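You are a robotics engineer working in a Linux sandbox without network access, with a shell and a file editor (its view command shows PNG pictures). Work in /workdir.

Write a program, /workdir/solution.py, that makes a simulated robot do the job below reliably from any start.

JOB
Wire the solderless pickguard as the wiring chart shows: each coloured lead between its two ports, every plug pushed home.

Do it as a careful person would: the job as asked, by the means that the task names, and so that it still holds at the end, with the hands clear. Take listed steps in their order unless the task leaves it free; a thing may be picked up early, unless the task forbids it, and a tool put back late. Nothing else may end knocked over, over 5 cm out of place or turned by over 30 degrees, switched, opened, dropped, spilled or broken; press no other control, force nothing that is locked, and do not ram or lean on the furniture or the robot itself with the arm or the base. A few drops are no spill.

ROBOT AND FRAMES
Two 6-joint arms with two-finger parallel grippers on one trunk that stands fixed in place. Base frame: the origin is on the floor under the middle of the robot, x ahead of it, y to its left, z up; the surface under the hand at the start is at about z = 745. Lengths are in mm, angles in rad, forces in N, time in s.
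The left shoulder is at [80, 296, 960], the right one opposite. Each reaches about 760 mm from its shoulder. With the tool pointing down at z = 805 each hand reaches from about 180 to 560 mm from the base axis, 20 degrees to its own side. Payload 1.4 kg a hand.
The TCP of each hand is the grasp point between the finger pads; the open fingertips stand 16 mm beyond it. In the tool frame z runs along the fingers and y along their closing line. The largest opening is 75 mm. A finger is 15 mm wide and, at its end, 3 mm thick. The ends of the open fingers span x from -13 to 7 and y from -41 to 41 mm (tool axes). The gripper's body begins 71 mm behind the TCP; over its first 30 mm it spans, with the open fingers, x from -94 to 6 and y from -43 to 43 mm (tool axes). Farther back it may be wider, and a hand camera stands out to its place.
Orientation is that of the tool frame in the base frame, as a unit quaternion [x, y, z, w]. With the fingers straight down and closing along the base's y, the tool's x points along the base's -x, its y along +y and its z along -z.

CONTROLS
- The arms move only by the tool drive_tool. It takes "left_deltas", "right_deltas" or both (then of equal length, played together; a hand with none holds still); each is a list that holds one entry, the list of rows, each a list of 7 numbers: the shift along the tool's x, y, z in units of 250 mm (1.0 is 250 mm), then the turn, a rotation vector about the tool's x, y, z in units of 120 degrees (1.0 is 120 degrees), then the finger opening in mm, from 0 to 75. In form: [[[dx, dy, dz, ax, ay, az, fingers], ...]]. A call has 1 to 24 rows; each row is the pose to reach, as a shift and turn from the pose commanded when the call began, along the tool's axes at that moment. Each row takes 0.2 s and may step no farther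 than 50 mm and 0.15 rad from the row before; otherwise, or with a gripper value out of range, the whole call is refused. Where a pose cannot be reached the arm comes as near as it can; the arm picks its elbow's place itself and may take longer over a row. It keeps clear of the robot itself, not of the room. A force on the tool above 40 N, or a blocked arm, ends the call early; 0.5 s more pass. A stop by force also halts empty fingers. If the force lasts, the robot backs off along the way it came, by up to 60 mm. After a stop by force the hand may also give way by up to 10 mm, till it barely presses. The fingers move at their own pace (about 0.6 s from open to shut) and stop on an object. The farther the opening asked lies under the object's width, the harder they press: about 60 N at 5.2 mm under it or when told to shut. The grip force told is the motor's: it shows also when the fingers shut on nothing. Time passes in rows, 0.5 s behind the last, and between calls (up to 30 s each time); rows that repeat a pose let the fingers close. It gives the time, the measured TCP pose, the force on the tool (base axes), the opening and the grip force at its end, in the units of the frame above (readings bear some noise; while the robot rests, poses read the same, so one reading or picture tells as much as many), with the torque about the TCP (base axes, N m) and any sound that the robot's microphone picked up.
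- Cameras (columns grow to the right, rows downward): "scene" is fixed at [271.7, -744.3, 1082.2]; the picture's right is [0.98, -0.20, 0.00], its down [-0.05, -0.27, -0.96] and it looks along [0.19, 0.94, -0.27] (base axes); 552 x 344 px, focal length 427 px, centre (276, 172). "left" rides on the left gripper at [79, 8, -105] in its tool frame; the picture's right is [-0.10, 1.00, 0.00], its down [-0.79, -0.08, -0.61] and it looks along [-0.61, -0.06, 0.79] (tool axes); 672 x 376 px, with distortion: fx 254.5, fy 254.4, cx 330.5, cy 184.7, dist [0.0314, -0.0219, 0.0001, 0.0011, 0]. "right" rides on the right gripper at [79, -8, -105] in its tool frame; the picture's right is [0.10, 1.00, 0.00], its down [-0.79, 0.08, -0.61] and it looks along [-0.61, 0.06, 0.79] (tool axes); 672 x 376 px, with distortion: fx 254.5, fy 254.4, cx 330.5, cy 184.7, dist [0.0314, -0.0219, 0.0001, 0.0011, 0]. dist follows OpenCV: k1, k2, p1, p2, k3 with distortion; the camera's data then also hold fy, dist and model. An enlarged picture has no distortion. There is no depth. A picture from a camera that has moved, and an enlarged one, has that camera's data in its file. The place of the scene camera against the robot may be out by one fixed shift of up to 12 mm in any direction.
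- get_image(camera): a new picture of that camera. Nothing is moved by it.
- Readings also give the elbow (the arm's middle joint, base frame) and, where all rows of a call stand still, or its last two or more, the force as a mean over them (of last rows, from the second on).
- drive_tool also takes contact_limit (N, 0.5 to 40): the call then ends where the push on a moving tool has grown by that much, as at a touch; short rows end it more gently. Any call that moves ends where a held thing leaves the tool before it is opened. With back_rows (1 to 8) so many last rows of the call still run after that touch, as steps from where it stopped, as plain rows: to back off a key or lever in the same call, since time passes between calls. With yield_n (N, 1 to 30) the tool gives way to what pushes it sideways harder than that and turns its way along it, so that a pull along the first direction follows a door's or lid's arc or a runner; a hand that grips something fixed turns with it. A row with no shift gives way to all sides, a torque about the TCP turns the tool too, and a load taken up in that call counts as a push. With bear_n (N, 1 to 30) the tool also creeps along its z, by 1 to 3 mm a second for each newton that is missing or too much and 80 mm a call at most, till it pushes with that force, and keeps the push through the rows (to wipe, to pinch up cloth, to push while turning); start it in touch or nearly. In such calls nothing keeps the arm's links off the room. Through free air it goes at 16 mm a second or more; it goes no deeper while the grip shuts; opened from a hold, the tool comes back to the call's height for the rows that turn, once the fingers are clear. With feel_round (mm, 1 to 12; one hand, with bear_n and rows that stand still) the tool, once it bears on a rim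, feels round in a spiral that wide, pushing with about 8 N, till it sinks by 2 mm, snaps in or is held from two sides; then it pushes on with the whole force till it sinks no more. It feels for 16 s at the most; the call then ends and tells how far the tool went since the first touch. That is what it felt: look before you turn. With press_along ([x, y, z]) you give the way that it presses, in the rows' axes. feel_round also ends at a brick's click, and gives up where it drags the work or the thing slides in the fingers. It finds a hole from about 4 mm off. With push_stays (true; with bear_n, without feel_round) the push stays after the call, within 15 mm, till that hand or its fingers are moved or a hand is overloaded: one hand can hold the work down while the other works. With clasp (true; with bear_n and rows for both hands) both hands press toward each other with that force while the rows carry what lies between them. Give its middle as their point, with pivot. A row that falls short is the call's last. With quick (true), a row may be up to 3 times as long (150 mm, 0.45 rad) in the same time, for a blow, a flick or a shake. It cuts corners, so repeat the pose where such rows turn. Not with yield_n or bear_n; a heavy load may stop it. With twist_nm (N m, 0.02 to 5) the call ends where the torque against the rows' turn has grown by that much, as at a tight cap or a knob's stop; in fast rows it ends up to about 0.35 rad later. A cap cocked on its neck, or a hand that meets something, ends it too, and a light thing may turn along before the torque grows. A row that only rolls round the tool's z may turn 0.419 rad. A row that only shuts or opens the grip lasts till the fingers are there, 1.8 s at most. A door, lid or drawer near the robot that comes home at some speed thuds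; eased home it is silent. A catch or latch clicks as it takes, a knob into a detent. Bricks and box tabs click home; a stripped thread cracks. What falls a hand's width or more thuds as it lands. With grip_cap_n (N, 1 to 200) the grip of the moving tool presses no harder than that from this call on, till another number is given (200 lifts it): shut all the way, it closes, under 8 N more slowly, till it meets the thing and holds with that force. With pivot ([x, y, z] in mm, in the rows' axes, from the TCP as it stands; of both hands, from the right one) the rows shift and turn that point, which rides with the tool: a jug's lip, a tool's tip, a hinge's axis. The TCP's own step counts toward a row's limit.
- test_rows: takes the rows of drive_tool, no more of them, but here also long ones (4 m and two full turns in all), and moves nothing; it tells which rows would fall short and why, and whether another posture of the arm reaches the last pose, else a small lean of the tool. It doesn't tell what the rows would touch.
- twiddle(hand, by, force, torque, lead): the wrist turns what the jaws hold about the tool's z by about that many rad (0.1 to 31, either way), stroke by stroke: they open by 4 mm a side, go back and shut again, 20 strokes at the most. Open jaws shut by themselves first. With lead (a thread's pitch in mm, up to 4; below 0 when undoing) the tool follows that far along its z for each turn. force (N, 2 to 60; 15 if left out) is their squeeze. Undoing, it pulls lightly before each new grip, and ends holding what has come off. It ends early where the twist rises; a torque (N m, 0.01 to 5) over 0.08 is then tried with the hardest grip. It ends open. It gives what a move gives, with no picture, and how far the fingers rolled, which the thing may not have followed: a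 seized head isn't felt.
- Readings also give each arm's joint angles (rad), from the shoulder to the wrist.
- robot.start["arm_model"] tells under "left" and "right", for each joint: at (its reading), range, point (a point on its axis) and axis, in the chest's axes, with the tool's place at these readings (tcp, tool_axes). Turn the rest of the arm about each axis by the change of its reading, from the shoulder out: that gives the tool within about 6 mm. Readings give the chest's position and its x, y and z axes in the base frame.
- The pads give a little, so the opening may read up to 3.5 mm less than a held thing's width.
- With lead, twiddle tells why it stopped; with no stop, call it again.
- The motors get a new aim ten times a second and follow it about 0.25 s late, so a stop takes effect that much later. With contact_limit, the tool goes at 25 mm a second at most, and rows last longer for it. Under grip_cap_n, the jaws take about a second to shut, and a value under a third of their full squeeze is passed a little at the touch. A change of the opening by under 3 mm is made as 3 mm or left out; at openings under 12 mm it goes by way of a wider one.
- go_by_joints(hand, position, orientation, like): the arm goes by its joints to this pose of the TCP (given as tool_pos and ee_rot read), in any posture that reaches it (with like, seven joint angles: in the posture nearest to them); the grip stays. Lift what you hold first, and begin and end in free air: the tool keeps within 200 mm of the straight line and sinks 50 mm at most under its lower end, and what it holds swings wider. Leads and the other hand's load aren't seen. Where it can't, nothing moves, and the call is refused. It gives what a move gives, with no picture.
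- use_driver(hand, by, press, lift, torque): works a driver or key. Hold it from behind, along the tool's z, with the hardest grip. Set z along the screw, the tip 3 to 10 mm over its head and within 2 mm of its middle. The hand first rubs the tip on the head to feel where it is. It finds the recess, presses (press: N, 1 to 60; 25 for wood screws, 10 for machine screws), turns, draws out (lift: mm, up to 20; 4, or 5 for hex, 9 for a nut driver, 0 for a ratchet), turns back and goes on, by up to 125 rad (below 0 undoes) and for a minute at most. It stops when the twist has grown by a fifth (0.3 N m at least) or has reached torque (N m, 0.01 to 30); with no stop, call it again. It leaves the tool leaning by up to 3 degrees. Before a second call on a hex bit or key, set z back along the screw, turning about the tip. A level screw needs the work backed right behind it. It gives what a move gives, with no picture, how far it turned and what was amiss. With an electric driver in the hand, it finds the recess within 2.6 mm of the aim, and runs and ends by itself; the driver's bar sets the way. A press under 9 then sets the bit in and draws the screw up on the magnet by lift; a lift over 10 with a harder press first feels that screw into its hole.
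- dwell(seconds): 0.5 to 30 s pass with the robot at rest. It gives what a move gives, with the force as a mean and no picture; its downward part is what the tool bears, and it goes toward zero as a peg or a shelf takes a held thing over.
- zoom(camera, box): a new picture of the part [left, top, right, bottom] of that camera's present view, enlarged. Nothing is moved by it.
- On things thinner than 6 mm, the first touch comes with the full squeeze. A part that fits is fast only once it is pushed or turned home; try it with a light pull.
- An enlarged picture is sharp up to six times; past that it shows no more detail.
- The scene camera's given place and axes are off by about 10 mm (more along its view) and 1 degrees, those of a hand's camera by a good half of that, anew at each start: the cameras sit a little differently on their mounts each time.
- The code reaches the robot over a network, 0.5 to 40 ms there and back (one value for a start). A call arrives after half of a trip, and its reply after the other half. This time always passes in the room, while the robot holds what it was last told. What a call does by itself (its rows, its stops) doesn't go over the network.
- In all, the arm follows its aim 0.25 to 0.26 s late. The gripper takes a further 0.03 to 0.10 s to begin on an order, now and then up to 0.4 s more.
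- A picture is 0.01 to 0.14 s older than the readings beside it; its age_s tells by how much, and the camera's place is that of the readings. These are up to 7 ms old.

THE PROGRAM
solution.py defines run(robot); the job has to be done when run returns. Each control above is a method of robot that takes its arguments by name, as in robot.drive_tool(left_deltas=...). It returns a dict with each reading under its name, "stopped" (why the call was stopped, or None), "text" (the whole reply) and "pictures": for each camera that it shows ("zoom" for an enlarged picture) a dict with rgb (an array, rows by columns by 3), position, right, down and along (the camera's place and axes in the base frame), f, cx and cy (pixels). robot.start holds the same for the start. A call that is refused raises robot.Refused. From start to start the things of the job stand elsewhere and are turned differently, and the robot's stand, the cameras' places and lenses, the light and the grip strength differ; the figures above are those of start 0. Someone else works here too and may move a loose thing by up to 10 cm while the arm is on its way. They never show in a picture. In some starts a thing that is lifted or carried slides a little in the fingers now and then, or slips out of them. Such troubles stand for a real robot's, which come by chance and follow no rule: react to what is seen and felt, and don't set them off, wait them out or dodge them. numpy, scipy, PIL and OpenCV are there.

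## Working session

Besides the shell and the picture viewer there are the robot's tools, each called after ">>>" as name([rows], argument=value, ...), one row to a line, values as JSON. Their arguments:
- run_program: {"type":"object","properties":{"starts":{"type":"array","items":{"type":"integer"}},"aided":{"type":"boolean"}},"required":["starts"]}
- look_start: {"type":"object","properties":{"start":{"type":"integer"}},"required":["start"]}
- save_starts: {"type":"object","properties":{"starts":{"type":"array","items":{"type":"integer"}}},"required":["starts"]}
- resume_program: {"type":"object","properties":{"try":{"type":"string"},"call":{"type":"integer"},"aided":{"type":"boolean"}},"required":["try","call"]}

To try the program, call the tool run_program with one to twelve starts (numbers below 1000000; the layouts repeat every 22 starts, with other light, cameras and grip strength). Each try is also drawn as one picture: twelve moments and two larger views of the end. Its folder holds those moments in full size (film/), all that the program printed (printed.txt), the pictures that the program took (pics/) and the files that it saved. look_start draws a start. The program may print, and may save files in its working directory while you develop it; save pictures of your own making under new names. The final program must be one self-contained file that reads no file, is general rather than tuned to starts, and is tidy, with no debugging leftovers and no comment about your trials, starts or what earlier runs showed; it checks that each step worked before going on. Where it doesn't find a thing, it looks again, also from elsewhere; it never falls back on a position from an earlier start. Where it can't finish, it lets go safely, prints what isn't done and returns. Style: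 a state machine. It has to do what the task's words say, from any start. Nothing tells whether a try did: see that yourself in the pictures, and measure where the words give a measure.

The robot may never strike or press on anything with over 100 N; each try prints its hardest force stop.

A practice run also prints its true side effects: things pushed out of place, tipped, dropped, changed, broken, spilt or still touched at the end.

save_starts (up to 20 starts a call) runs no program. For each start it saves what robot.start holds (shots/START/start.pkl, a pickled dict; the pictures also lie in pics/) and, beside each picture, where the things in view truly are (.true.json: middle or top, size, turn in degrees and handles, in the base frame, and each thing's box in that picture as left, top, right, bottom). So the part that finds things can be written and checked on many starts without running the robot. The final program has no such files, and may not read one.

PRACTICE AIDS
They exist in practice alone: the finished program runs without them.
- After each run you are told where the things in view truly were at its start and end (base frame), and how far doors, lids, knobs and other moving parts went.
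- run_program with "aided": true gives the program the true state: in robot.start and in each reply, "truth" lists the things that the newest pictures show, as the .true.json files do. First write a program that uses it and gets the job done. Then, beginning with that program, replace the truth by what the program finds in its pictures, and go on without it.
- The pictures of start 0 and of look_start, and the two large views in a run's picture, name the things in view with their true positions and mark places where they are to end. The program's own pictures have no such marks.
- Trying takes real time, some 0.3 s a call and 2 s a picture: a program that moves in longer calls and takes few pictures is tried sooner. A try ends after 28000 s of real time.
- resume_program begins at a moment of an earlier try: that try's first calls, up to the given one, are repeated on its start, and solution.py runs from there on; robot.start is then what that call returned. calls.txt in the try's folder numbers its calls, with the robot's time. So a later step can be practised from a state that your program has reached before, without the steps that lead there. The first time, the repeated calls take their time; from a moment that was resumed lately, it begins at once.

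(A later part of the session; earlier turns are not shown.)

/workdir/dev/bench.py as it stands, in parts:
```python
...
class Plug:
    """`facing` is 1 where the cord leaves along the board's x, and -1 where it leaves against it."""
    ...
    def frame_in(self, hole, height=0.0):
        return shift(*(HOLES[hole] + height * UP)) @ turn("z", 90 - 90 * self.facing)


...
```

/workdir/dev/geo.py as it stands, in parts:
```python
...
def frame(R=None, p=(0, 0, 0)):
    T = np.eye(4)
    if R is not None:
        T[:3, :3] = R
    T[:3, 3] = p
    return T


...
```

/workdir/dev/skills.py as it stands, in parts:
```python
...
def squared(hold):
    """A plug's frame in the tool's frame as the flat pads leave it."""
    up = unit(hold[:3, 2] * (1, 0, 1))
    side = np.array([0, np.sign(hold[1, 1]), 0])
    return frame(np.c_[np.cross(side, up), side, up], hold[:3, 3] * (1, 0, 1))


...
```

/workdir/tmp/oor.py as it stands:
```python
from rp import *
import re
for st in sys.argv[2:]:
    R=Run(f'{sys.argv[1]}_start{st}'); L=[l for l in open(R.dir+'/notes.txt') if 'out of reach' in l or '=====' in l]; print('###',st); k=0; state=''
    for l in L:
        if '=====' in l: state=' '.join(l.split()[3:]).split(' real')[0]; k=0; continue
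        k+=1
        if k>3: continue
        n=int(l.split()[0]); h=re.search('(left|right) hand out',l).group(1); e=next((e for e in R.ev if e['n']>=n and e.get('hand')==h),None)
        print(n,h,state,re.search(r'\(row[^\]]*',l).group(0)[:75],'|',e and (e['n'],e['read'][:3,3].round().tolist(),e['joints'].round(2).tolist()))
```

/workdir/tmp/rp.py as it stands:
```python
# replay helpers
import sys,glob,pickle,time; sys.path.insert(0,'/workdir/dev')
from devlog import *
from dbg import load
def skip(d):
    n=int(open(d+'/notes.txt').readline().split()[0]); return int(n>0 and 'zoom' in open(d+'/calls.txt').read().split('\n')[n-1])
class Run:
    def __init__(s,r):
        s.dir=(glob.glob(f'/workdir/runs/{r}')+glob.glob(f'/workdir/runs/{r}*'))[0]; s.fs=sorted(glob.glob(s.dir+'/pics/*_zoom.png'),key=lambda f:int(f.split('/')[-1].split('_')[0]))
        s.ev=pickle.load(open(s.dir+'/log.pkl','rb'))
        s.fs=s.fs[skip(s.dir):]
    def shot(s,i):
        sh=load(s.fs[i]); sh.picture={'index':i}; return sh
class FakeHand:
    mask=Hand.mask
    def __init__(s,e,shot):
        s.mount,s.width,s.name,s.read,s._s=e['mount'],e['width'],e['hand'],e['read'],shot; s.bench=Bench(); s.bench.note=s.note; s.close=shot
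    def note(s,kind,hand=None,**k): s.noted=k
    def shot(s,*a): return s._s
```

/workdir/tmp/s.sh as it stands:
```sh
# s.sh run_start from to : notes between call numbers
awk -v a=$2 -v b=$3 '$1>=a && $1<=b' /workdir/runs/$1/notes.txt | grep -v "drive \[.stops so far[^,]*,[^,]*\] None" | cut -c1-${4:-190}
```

```bash
cd /workdir/tmp; python oor.py 024 1 4 5 7 14 17 15 19 0 3 2>&1 | cut -c1-230 | head -100; ./s.sh 024_start1 33 80 260
```

```text
### 1
65 left SEAT black ['TREBLE IN', 'JACK 9V'] (row 7: the arm can't take that pose from this posture; short by 7.0 mm and | (66, [491.0, -35.0, 867.0], [0.65, 1.23, 0.33, 1.3, 1.69, 0.67])
70 left SEAT black ['TREBLE IN', 'JACK 9V'] (row 1: the arm can't take that pose from this posture; short by 6.0 mm and | (72, [487.0, -39.0, 854.0], [0.66, 1.24, 0.36, 1.28, 1.71, 0.69])
73 left SEAT black ['TREBLE IN', 'JACK 9V'] (row 2: the arm can't take that pose from this posture; short by 4.0 mm and | (75, [481.0, -42.0, 856.0], [0.67, 1.25, 0.34, 1.31, 1.71, 0.69])
314 left RECOVER black ['TREBLE IN', 'JACK 9V'] (row 2: the arm is stretched; short by 23.0 mm and 0.0 rad)' | None
317 left CATCH black ['TREBLE IN', 'JACK 9V'] (row 3: the arm is stretched; short by 20.0 mm and 0.07 rad)' | None
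322 left RECOVER black ['TREBLE IN', 'JACK 9V'] (row 1: the arm is stretched; short by 8.0 mm and 0.017 rad)' | None
323 left RECOVER black ['TREBLE IN', 'JACK 9V'] (row 1: the arm is stretched; short by 9.0 mm and 0.017 rad)' | None
324 left RECOVER black ['TREBLE IN', 'JACK 9V'] (row 1: the arm is stretched; short by 37.0 mm and 0.0 rad)' | None
327 left CATCH black ['TREBLE IN', 'JACK 9V'] (row 2: the arm is stretched; short by 29.0 mm and 0.105 rad)' | None
332 left RECOVER black ['TREBLE IN', 'JACK 9V'] (row 1: the arm is stretched; short by 5.0 mm and 0.017 rad)' | None
333 left RECOVER black ['TREBLE IN', 'JACK 9V'] (row 1: the arm is stretched; short by 9.0 mm and 0.017 rad)' | None
334 left RECOVER black ['TREBLE IN', 'JACK 9V'] (row 1: the arm is stretched; short by 36.0 mm and 0.0 rad)' | None
337 left CATCH black ['TREBLE IN', 'JACK 9V'] (row 1: the arm can't take that pose from this posture; short by 10.0 mm an | None
342 left RECOVER black ['TREBLE IN', 'JACK 9V'] (row 1: the arm can't take that pose from this posture; short by 6.0 mm and | None
343 left RECOVER black ['TREBLE IN', 'JACK 9V'] (row 1: the arm can't take that pose from this posture; short by 9.0 mm and | None
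344 left RECOVER black ['TREBLE IN', 'JACK 9V'] (row 1: the arm can't take that pose from this posture; short by 36.0 mm an | None
347 left CATCH black ['TREBLE IN', 'JACK 9V'] (row 1: the arm can't take that pose from this posture; short by 10.0 mm an | None
352 left RECOVER black ['TREBLE IN', 'JACK 9V'] (row 1: the arm can't take that pose from this posture; short by 6.0 mm and | None
353 left RECOVER black ['TREBLE IN', 'JACK 9V'] (row 1: the arm can't take that pose from this posture; short by 9.0 mm and | None
354 left RECOVER black ['TREBLE IN', 'JACK 9V'] (row 1: the arm can't take that pose from this posture; short by 36.0 mm an | None
### 4
66 left SEAT black ['SELECTOR M', 'BRIDGE'] (row 5: the arm can't take that pose from this posture; short by 2.0 mm and | (67, [483.0, -18.0, 855.0], [0.59, 1.26, 0.32, 1.35, 1.52, 0.52])
71 left SEAT black ['SELECTOR M', 'BRIDGE'] (row 3: the arm can't take that pose from this posture; short by 7.0 mm and | (73, [476.0, -28.0, 847.0], [0.63, 1.29, 0.3, 1.36, 1.58, 0.53])
### 5
276 left SEAT purple ['VOLUME IN', 'JACK SIG'] (row 6: the arm can't take that pose from this posture; short by 1.0 mm and | (277, [438.0, -102.0, 866.0], [0.82, 1.24, 0.32, 1.3, 1.76, 0.82])
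278 left SEAT purple ['VOLUME IN', 'JACK SIG'] (row 7: the arm can't take that pose from this posture; short by 6.0 mm and | (280, [430.0, -102.0, 843.0], [0.84, 1.31, 0.27, 1.34, 1.8, 0.83])
467 left SEAT green ['VOLUME TONE', 'TREBLE IN'] (row 1: the arm can't take that pose from this posture; short by 11.0 mm an | (468, [376.0, -163.0, 855.0], [1.02, 1.25, 0.34, 1.26, 1.94, 0.97])
### 7
301 left SEAT black ['TREBLE IN', 'JACK 9V'] (row 6: joint 4 at its end (1 is at the shoulder); short by 3.0 mm and 0.08 | (302, [490.0, 28.0, 857.0], [0.53, 1.28, 0.26, 1.47, 1.61, 0.54])
308 left SEAT black ['TREBLE IN', 'JACK 9V'] (row 1: the arm can't take that pose from this posture; short by 10.0 mm an | (309, [493.0, 28.0, 860.0], [0.53, 1.28, 0.27, 1.46, 1.61, 0.54])
313 left SEAT black ['TREBLE IN', 'JACK 9V'] (row 2: joint 4 at its end (1 is at the shoulder); short by 8.0 mm and 0.03 | (315, [487.0, 19.0, 848.0], [0.57, 1.25, 0.36, 1.4, 1.67, 0.56])
316 left SEAT black ['TREBLE IN', 'JACK 9V'] (row 2: the arm can't take that pose from this posture; short by 4.0 mm and | (318, [483.0, 14.0, 854.0], [0.59, 1.26, 0.32, 1.44, 1.69, 0.58])
374 left SEAT black ['TREBLE IN', 'JACK 9V'] (row 2: the arm can't take that pose from this posture; short by 9.0 mm and | (375, [471.0, 11.0, 850.0], [0.61, 1.28, 0.31, 1.48, 1.72, 0.6])
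383 left SEAT black ['TREBLE IN', 'JACK 9V'] (row 2: joint 4 at its end (1 is at the shoulder); short by 6.0 mm and 0.0  | (384, [481.0, 14.0, 843.0], [0.6, 1.31, 0.27, 1.46, 1.71, 0.58])
401 left SEAT black ['TREBLE IN', 'JACK 9V'] (row 1: joint 4 at its end (1 is at the shoulder); short by 10.0 mm and 0.0 | (402, [462.0, -0.0, 857.0], [0.65, 1.28, 0.26, 1.51, 1.75, 0.64])
406 left SEAT black ['TREBLE IN', 'JACK 9V'] (row 4: joint 4 at its end (1 is at the shoulder); short by 5.0 mm and 0.01 | (407, [447.0, -12.0, 835.0], [0.68, 1.31, 0.3, 1.49, 1.74, 0.66])
413 left SEAT black ['TREBLE IN', 'JACK 9V'] (row 1: joint 4 at its end (1 is at the shoulder); short by 9.0 mm and 0.0  | (414, [452.0, -13.0, 840.0], [0.68, 1.31, 0.28, 1.49, 1.74, 0.66])
526 left RECOVER orange ['TREBLE OUT', 'BASS'] (row 2: the arm is stretched; short by 16.0 mm and 0.017 rad)' | None
529 left CATCH orange ['TREBLE OUT', 'BASS'] (row 8: the arm can't take that pose from this posture; short by 25.0 mm an | None
### 14
435 left SEAT purple ['VOLUME TONE', 'JACK SIG'] (row 6: the arm can't take that pose from this posture; short by 2.0 mm and | (436, [486.0, -50.0, 865.0], [0.68, 1.24, 0.34, 1.28, 1.71, 0.66])
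440 left SEAT purple ['VOLUME TONE', 'JACK SIG'] (row 2: the arm can't take that pose from this posture; short by 8.0 mm and | (442, [480.0, -61.0, 855.0], [0.72, 1.28, 0.3, 1.28, 1.77, 0.67])
508 left SEAT purple ['VOLUME TONE', 'JACK SIG'] (row 4: the arm can't take that pose from this posture; short by 3.0 mm and | (511, [454.0, -85.0, 841.0], [0.8, 1.23, 0.44, 1.2, 1.82, 0.73])
### 17
166 right SEAT orange ['TREBLE OUT', 'BASS'] (row 15: the arm would meet the robot's body; short by 4.0 mm and 0.0 rad)" | (167, [279.0, -161.0, 837.0], [0.77, -0.18, 2.7, 0.09, 2.05, 0.66])
168 right SEAT orange ['TREBLE OUT', 'BASS'] (row 1: the arm would meet the robot's body; short by 7.0 mm and 0.017 rad) | (170, [279.0, -161.0, 837.0], [0.77, -0.18, 2.7, 0.09, 2.05, 0.66])
248 right CATCH purple ['VOLUME OUT', 'JACK SIG'] (row 22: joint 6 at its end (1 is at the shoulder); short by 5.0 mm and 0.0 | (259, [352.0, -158.0, 908.0], [0.35, -0.27, 2.56, 0.03, 1.52, 0.6])
372 right SEAT green ['VOLUME TONE', 'TREBLE IN'] (row 13: the arm would meet the robot's body; short by 8.0 mm and 0.0 rad)" | (373, [315.0, -93.0, 833.0], [0.86, 0.13, 2.42, 0.1, 2.09, 0.73])
374 right SEAT green ['VOLUME TONE', 'TREBLE IN'] (row 1: the arm would meet the robot's body; short by 5.0 mm and 0.035 rad) | (376, [315.0, -93.0, 833.0], [0.86, 0.13, 2.42, 0.1, 2.09, 0.73])
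377 right SEAT green ['VOLUME TONE', 'TREBLE IN'] (row 1: the arm would meet the robot's body; short by 4.0 mm and 0.017 rad) | (379, [315.0, -92.0, 833.0], [0.86, 0.13, 2.41, 0.1, 2.09, 0.73])
### 15
### 19
### 0
407 right CATCH purple ['VOLUME OUT', 'JACK SIG'] (row 23: joint 6 at its end (1 is at the shoulder); short by 13.0 mm and 0. | (420, [374.0, -109.0, 886.0], [0.54, -0.06, 2.58, -0.28, 1.73, 0.72])
### 3
33 t38.9 ===== LOWER black ['TREBLE IN', 'JACK 9V'] real 123 cpu 4
35 t42.3 l   fix [ 20.63 -22.2  157.32] jump [-1.36 -1.3  -0.13] 0.3 deg share 0.87 1068 [16] w 10.8
36 t42.3 r   fix [  13.68 -138.27  153.47] jump [-0.91 -0.09 -1.05] 0.5 deg share 0.87 1023 [17] w 10.8
38 t43.7 r   fix [  14.11 -134.52  102.81] jump [ 0.46 -1.58 -0.9 ] 0.3 deg share 0.91 976 [18] w 10.8
38 t43.7 ===== SEAT black ['TREBLE IN', 'JACK 9V'] real 145 cpu 4
40 t45.0 r   fix [  14.93 -134.2    95.69] jump [ 0.74 -0.83  0.24] 0.2 deg share 0.91 963 [19] w 10.8
43 t47.0 r   fix [  13.87 -131.93   89.22] jump [-0.82  1.51  0.17] 0.2 deg share 0.82 1098 [20, 21] w 10.8
43 t47.0 r      slid? was=38.0 now=53.0 sh=0.39
43 t47.0 r     held  [ 2.69  0.09 22.04] up [-25.41   0.22] yaw -180 share 0.29 133 [21]
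43 t47.0 r      line miss=[-0.59  1.96  4.22] F=[-0.8  0.7  1.4]
44 t49.3 r      line miss=[ 0.46 -0.72  3.2 ]
45 t51.4 r      line miss=[ 0.55 -0.02  3.19]
48 t58.0 r      push depth=20 force=27.4 snapped=False
51 t59.5 r   fix [  14.12 -134.1    80.47] jump [-0.45  0.58  0.07] 0.1 deg share 0.82 1069 [22, 23] w 10.8
51 t59.5 r      slid? was=31.0 now=66.0 sh=0.54
51 t59.5 r     held  [ 1.63  0.2  23.7 ] up [-14.73   0.3 ] yaw 180 share 0.54 123 [23]
51 t59.5 r      sunk nose=[ 2.41  0.29 -5.52] F=[-3.  -0.2  2.2]
55 t63.1 r   fix [  17.93 -134.73   90.94] jump [-0.1  -0.54 -0.07] 0.2 deg share 0.84 1163 [24, 25] w 10.8
55 t63.1 r     held  [ 1.28  0.25 23.19] up [-12.71   0.29] yaw 180 share 0.58 123 [25]
55 t63.1 r      line miss=[ 0.79 -0.47  4.09] F=[-0.9  0.4  0.8]
57 t68.9 r drive ['heard: snap'] None F [-0.2  0.1 12.6] w 10.8
57 t68.9 r      push depth=17 force=11.8 snapped=True
60 t69.8 r   fix [  19.94 -134.3    77.56] jump [ 0.11  0.18 -0.08] 0.1 deg share 0.87 1087 [26, 27] w 10.8
60 t69.8 r     held  [ 0.91  0.21 22.59] up [-10.33   0.26] yaw -180 share 0.52 118 [27]
60 t69.8 r      sunk nose=[ 2.48  0.28 -8.74] F=[ 0.2  0.  -1.8]
62 t72.7 ===== SEAT black ['TREBLE IN', 'JACK 9V'] real 226 cpu 5
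64 t75.3 l   fix [ 20.13 -18.32 123.06] jump [-0.25 -0.06 -0.98] 0.1 deg share 0.86 1006 [28] w 10.6
65 t77.4 l drive ["left hand out of reach, approached as far as the arm can: row 7 (row 7: the arm can't take that pose from this posture; short by 7.0 mm and 0.035 rad)"] None F [ 1.2  0.2 -0.2] w 10.6
66 t77.4 l   fix [ 20.59 -30.79 126.42] jump [ 1.85 -0.22  0.99] 0.3 deg share 0.88 1303 [29] w 10.6
69 t79.7 l   fix [ 16.43 -35.04 117.51] jump [-1.13 -0.91  0.71] 0.3 deg share 0.87 1397 [30, 31] w 10.6
69 t79.7 l     held  [ 5.31 -0.23 20.38] up [-16.41   0.28] yaw 180 share 0.58 128 [31]
69 t79.7 l      line miss=[75.09 45.29 32.4 ] F=[-0.4 -0.1  0.4]
70 t80.7 l drive ["left hand out of reach, approached as far as the arm can: row 1 (row 1: the arm can't take that pose from this posture; short by 6.0 mm and 0.017 rad)"] None F [-2.4  1.1  1. ] w 10.6
72 t80.7 l   fix [ 15.87 -34.5  113.3 ] jump [ 0.57  0.85 -1.6 ] 0.4 deg share 0.86 1404 [32, 33] w 10.6
72 t80.7 l     held  [ 5.31 -0.22 20.38] up [-16.33   0.34] yaw 180 share 0.58 128 [33]
72 t80.7 l      line miss=[74.4  45.93 28.2 ] F=[-2.4  1.1  1. ]
73 t81.9 l drive ["left hand out of reach, approached as far as the arm can: row 2 (row 2: the arm can't take that pose from this posture; short by 4.0 mm and 0.017 rad)"] None F [-0.5  0.9 -0.2] w 10.6
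75 t81.9 l   fix [ 11.22 -36.95 115.81] jump [1.34 0.76 0.95] 0.3 deg share 0.88 1442 [34, 35] w 10.6
75 t81.9 l     held  [ 5.32 -0.2  20.38] up [-16.34   0.2 ] yaw 180 share 0.61 128 [35]
75 t81.9 l      line miss=[69.6  43.62 30.69] F=[-0.5  0.9 -0.2]
78 t84.5 l   fix [  5.72 -42.92 112.64] jump [-2.09 -1.66  0.35] 0.3 deg share 0.87 1473 [36, 37] w 10.6
78 t84.5 l     held  [ 5.31 -0.14 20.38] up [-16.34   0.33] yaw 180 share 0.62 128 [37]
78 t84.5 l      line miss=[64.11 37.9  27.52] F=[-0.2 -0.1  0. ]
79 t85.8 l drive ["left hand out of reach, approached as far as the arm can: row 3 (row 3: the arm can't take that pose from this posture; short by 8.0 mm and 0.017 rad)"] None F [ 0.3  0.2 -0.2] w 10.6
```

```bash
cd /workdir/tmp; cat tr.py; ./s.sh 024_start1 9 33 200; python mo.py 3 0.9 1 1:9,15,21,23,25,27
```

```text
from rp import *
RUN=sys.argv[1]
for st in sys.argv[2:]:
    R=Run(f'{RUN}_start{st}'); notes=open(R.dir+'/notes.txt').read().split('\n')
    states=[(int(l.split()[0]),l.split()[3],l.split()[4]) for l in notes if '=====' in l]
    print('####',st); last={}; lines={}
    for e in R.ev:
        h=e.get('hand')
        if e['kind'] in('standing','hanging') and h in lines: print(lines.pop(h))
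        if e['kind']!='held' or not e['pics']: continue
        col=[s for s in states if s[0]<e['n']][-1][2]
        sh=R.shot(e['pics'][0]); cam=inv(upright_hold(12))@e['mount']
        # strips in tool frame
        hold=upright_hold(12); m=inv(e['mount']); c=apply(hold,(0,0,9)); los=unit((c-e['mount'][:3,3])*(1,0,1)); ac=np.cross((0,1,0),los)
        a=np.arange(-18,18,0.1); ys=np.r_[-3.8:-2.2:.3,2.4:4:.3]
        P=c+a[:,None,None]*ac+ys[None,:,None]*np.array([0,1,0]); px=sh.project(apply(m,P)); v=np.median(sh.sample(sh.smooth,px),1)
        ch=(v+3)/(v+3).sum(1,keepdims=True); c0=np.median(ch[150:210],0); b0=np.median(v[150:210].sum(1))
        inn=(np.linalg.norm(ch-c0,axis=1)<(0.09 if col not in('white','black') else 0.035))&(np.abs(np.log((v.sum(1)+5)/(b0+5)))<0.9)
        k=180
        lo=k
        while lo>3 and inn[lo-4:lo].any(): lo-=1
        hi=k
        while hi<355 and inn[hi+1:hi+5].any(): hi+=1
        if h not in lines: lines[h]=f'{h[0]} {col:6s} n{e["n"]} z{e["pics"][0]}:'
        lines[h]+=f' {a[lo]:.1f}/{a[hi]:.1f}' if len(lines[h])<170 else ''
    for l in lines.values(): print(l)
9 t5.3 r   fix [ -43.29 -187.82  223.31] jump [1.1  3.3  2.62] 0.5 deg share 0.80 1862 [5] w 75.0
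9 t5.3       colours cost=[0.5 0.4 0.1 0.5 0.5 1.9 0.7 1.3] names=['yellow', 'blue', 'white', 'red', 'orange', 'black', 'green', 'purple']
9 t5.3 ===== CHOOSE None [] real 20 cpu 2
9 t5.3 ===== TAKE black ['TREBLE IN', 'JACK 9V'] real 20 cpu 2
12 t9.6 r   fix [ -78.81 -240.11  137.49] jump [ 2.53  1.43 -1.69] 0.4 deg share 0.91 1561 [6] w 23.8
15 t11.0 r   fix [ -81.26 -242.44   55.83] jump [1.36 0.26 0.4 ] 0.1 deg share 0.85 952 [7, 8] w 23.8
15 t11.0 r     standing ('black', 1, 'rack -80 -243') [ -79.93 -242.89   14.04] up [-0.96 -0.64] yaw 0 share 0.60 179 [8]
17 t13.4 r   fix [ -81.65 -243.48   34.95] jump [-0.13 -0.23 -0.13] 0.1 deg share 0.85 734 [9] w 23.8
21 t16.2 r   fix [ -82.2  -243.72   43.77] jump [-0.07  0.09 -0.92] 0.2 deg share 0.83 860 [10, 11] w 10.8
21 t16.2 r      slid? was=28.0 now=68.0 sh=0.56
21 t16.2 r     held  [ 3.02 -0.48 22.26] up [-25.41   0.07] yaw 180 share 0.56 122 [11]
21 t16.2 ===== LIFT black ['TREBLE IN', 'JACK 9V'] real 50 cpu 2
23 t22.1 ===== CATCH black ['TREBLE IN', 'JACK 9V'] real 68 cpu 3
26 t30.4 l     hanging  [-4.8  14.92 99.03] up [-11.08 -23.75] yaw -178 share 0.75 251 [12]
28 t32.8 l     hanging  [ 4.36  4.71 49.36] up [-14.78  -0.81] yaw -179 share 0.83 239 [13]
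30 t33.9 l     hanging  [ 5.27 -0.39 20.65] up [-18.12  -0.14] yaw 179 share 0.69 265 [14]
32 t35.3 l     held  [ 5.11 -0.08 20.54] up [-18.02   0.15] yaw -180 share 0.58 132 [15]
33 t38.9 ===== LOWER black ['TREBLE IN', 'JACK 9V'] real 123 cpu 4
```

View /workdir/tmp/m.png

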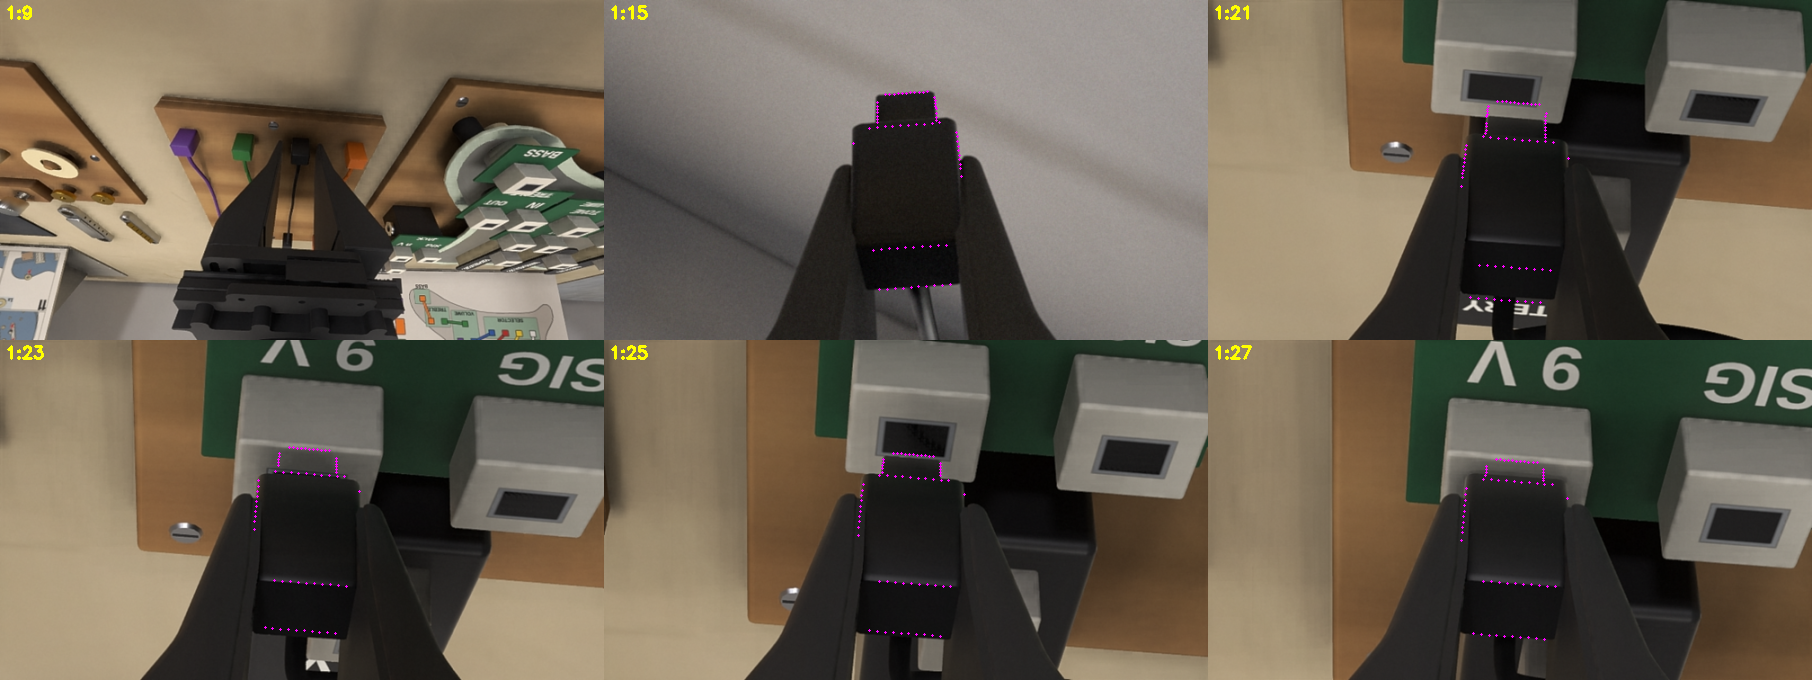

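```bash
cd /workdir/tmp; python tr.py 024 15 19 5 | cut -c1-200; for s in 15 19 5; do grep -c "push.*snapped=True" ../runs/024_start$s/notes.txt;  grep -c "push.*snapped=False" ../runs/024_start$s/notes.txt; done
```

```text
#### 15
r black  n21 z11: -2.1/4.4 -9.5/11.0 -8.7/10.1 -8.8/13.0 -11.8/9.6
r black  n93 z44: -17.7/14.8 -9.7/13.3 -8.5/10.0
l black  n34 z16: -4.3/10.0 -10.2/10.1 -17.7/10.3 -10.9/10.2 -10.6/8.6
r orange n123 z58: -4.3/7.9 -3.3/7.8 -3.3/7.7
l orange n136 z63: -5.3/8.7 -4.1/8.8 -4.1/8.6
r purple n185 z85: -10.1/8.0 -10.1/8.3 -10.0/8.2
l purple n202 z92: -8.3/10.0 -8.4/10.0 -8.3/10.0 -8.4/9.8
l green  n261 z118: -3.2/10.9 -0.8/11.0 -0.7/10.9
r green  n250 z114: -10.3/7.8 -3.3/8.0 -3.3/7.8
l white  n307 z138: -2.9/6.1 -17.7/9.7 -9.0/17.5
r white  n320 z143: -17.7/10.1 -8.6/10.0 -8.4/17.5
l yellow n365 z163: -9.2/9.0 -2.5/9.0 -2.5/8.9
r yellow n382 z170: -2.6/9.7 -8.3/9.8 -1.6/9.7 -8.3/9.9 -8.3/9.7
l red    n441 z196: -3.9/7.5 -3.4/7.3 -3.5/6.2
r red    n456 z202: -3.3/8.0 -2.3/8.5 -2.4/8.4
r blue   n518 z229: -9.0/9.1 -2.4/9.0 -2.4/8.8
l blue   n503 z223: -4.8/5.9 -3.9/7.4 -3.9/7.4 -3.9/7.4 -3.9/7.3
#### 19
l white  n21 z11: -9.1/9.2 -17.7/9.2 -9.2/17.5
l white  n82 z37: -17.7/8.8 -17.7/8.8 -10.9/17.2
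r white  n32 z15: -8.1/11.1 -17.7/11.0 -17.7/17.5
l yellow n108 z49: -4.5/7.5 -4.4/7.5 -4.4/7.4
l yellow n174 z76: -1.8/10.1 -7.2/10.0 -8.1/9.9
r yellow n121 z54: -3.4/8.9 -2.7/9.0 -2.6/9.0
r red    n215 z94: -3.3/10.6 -2.3/8.0 -2.2/10.7
l red    n200 z88: -2.6/9.9 -1.6/9.8 -1.6/9.4
r black  n264 z115: -8.3/5.7 -8.3/14.1 -8.6/10.4
l black  n275 z119: -3.5/5.1 -8.0/10.6 -8.0/10.8 -8.0/11.1 -8.1/11.8
r orange n328 z143: -2.9/8.5 -2.8/8.4 -2.8/8.4
l orange n343 z149: -2.4/10.3 -1.3/10.5 -1.3/10.4
r purple n388 z169: -9.2/8.9 -9.3/9.1 -9.3/9.0
l purple n401 z174: -8.5/10.2 -8.4/10.2 -8.4/10.0
l green  n459 z198: -5.9/10.6 -7.9/10.6 -8.0/10.4
r green  n448 z194: -3.3/8.3 -3.2/8.4 -3.2/8.2
l blue   n507 z219: -2.4/9.2 -5.6/7.6 -7.4/7.9 -7.7/7.8 -5.4/9.3 -5.6/8.6
r blue   n520 z224: -8.9/9.5 -2.3/9.5 -2.3/9.2
#### 5
r black  n21 z11: -8.6/2.9 -8.8/13.5 -10.0/9.9
r black  n82 z38: -17.7/9.2 -2.6/5.5 -10.6/8.6
r black  n108 z50: -9.8/10.5 -9.8/3.5 -11.6/8.2
l black  n34 z16: -4.6/9.9 -9.9/10.8 -10.3/10.9 -12.9/9.1
r orange n136 z63: -2.9/8.6 -3.7/8.3 -3.8/8.4 -3.9/7.9
r orange n209 z94: -1.9/9.2 -3.0/9.3 -3.0/9.4
l orange n147 z67: -4.4/10.9 -3.2/9.4 -3.2/11.1
r purple n235 z106: -10.3/8.1 -10.1/8.0 -10.2/8.0
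r purple n419 z186: -7.7/10.6 -7.7/10.6 -7.7/10.5
l purple n254 z114: -10.0/8.6 -9.8/8.6 -9.8/8.6 -9.8/8.6 -9.8/8.6 -9.8/8.6 -10.2/8.6 -12.1/8.6 -9.8/8.6 -11.2/8.6 -11.6/8.6 -10.2/8.6 -10.4/8.6 -11.0/8.6 -11.0/8.6 -11.1/8.5
l green  n460 z204: -5.0/10.4 -8.8/10.5 -8.8/10.5 -8.8/10.5 -8.8/10.5 -8.8/10.5 -8.8/10.5 -8.8/10.5 -8.8/10.5 -8.8/10.5 -8.8/10.5 -8.8/10.5 -8.8/10.5 -8.8/10.5
r green  n445 z198: -1.8/9.9 -1.8/10.0 -1.8/9.8
l white  n565 z247: -6.6/8.0 -17.7/8.2 -17.7/8.2 -10.4/16.6
r white  n576 z251: -8.4/9.8 -9.2/9.7 -8.6/17.5
l yellow n623 z273: -5.2/9.5 -2.2/9.6 -2.2/9.4 -2.2/9.3
r yellow n634 z277: -8.4/9.2 -2.3/9.2 -2.3/9.2
l red    n684 z300: -2.1/9.7 -1.8/2.9 -1.8/2.8 -1.8/2.8 -1.8/2.7 -1.8/2.7
r red    n703 z308: -4.0/7.5 -3.0/8.1 -2.9/8.1
r blue   n773 z339: -10.5/7.5 -4.0/7.3 -3.9/7.4 -4.0/7.3
l blue   n760 z334: -5.7/7.4 -4.1/7.5 -4.1/7.5 -4.2/7.3
17
3
17
2
20
11
```

```bash
cd /workdir/tmp; cat ../dev/dbg.py; cat > holds.py <<'EOF'
# collect holds of a run: prior, pictures
from rp import *
def holds(run):
    R=Run(run); notes=open(R.dir+'/notes.txt').read().split('\n')
    states=[(int(l.split()[0]),l.split()[3],l.split()[4]) for l in notes if '=====' in l]
    cur={}; pend={}; out=[]; lastfix={}
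    for k,e in enumerate(R.ev):
        h=e.get('hand')
        if e['kind']=='standing': pend[h]=('pick',e,None)
        elif e['kind']=='hanging': pend[h]=('catch',e,None)
        elif e['kind']=='fix':
            if h in pend and pend[h][0]=='pick' and e['width']>15: pend[h]=('pick',pend[h][1],e)
        elif e['kind']=='held' and e['pics']:
            if h in pend:
                kind,a,f=pend.pop(h)
                if kind=='pick':
                    if f is None: continue
                    pose=f['camera']@inv(f['mount']); P=Plug(*a['plug'])
                    prior=squared(inv(pose)@frame(P.frame_in(P.hole)[:3,:3],a['frame'][:3,3])); kind='rack' if P.hole in RACK_HOLES else 'port'
                else: prior=squared(a['frame'])
                cur[h]=dict(run=run,hand=h,kind=kind,prior=prior,mount=e['mount'],width=e['width'],colour=[s for s in states if s[0]<e['n']][-1][2],pics=[],n=e['n'],what=[]); out.append(cur[h])
            nxt=R.ev[k+1] if k+1<len(R.ev) else {'kind':''}
            cur[h]['pics'].append(e['pics'][0]); cur[h]['what'].append(nxt['kind'] if nxt['kind'] in('line','sunk') else 'first')
    return R,out
if __name__=='__main__':
    allh=[]
    for st in (0,1,3,4,5,6,7,13,14,15,17,19):
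        R,H=holds(f'024_start{st}')
        for d in H:
            d['pics'],d['what']=d['pics'][:6],d['what'][:6]; d['shots']=[R.shot(i) for i in d['pics']]
            for s in d['shots']: s.smooth=None; s.covered=None
            allh.append(d)
    print(len(allh),Counter(d['kind'] for d in allh)); pickle.dump(allh,open('holds.pkl','wb'))
EOF
python holds.py; ls -la holds.pkl
```

```text
from vision import *
import json,pickle,glob
np.set_printoptions(precision=2,suppress=True,linewidth=220)
def load(k):
    k=k[:-4] if k.endswith('.png') else k
    j=json.load(open(k+'.json')); j['rgb']=cv2.imread(k+'.png')[:,:,::-1]; return Shot(j)
def overlay(fit,name,sc=2):
    ims=[];o=0
    for t in fit.traces:
        im=cv2.resize(t.shot.rgb[:,:,::-1],None,fx=sc,fy=sc,interpolation=cv2.INTER_CUBIC)
        g=((fit.clear>.1)&(np.abs(fit.miss)<.9))[o:o+len(t)];o+=len(t)
        for p,k in zip(t.pixels,g): cv2.circle(im,tuple((p*sc+(sc-1)/2).round().astype(int)),1,(0,255,0) if k else (0,0,255),-1)
        ims.append(im)
    cv2.imwrite(name,np.vstack(ims))
def nominal(h):
    s=1 if h=='left' else -1
    r=unit(np.array([-.097*s,.995,0]));a=unit(np.array([-.609,-.0594*s,.791]));r=unit(r-a*(r@a))
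    return frame(np.array([r,np.cross(a,r),a]).T,[79.3,7.8*s,-104.8])
152 Counter({'rack': 67, 'catch': 64, 'port': 21})
-rw-r--r-- 1 agent agent 414766283 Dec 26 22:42 holds.pkl
```

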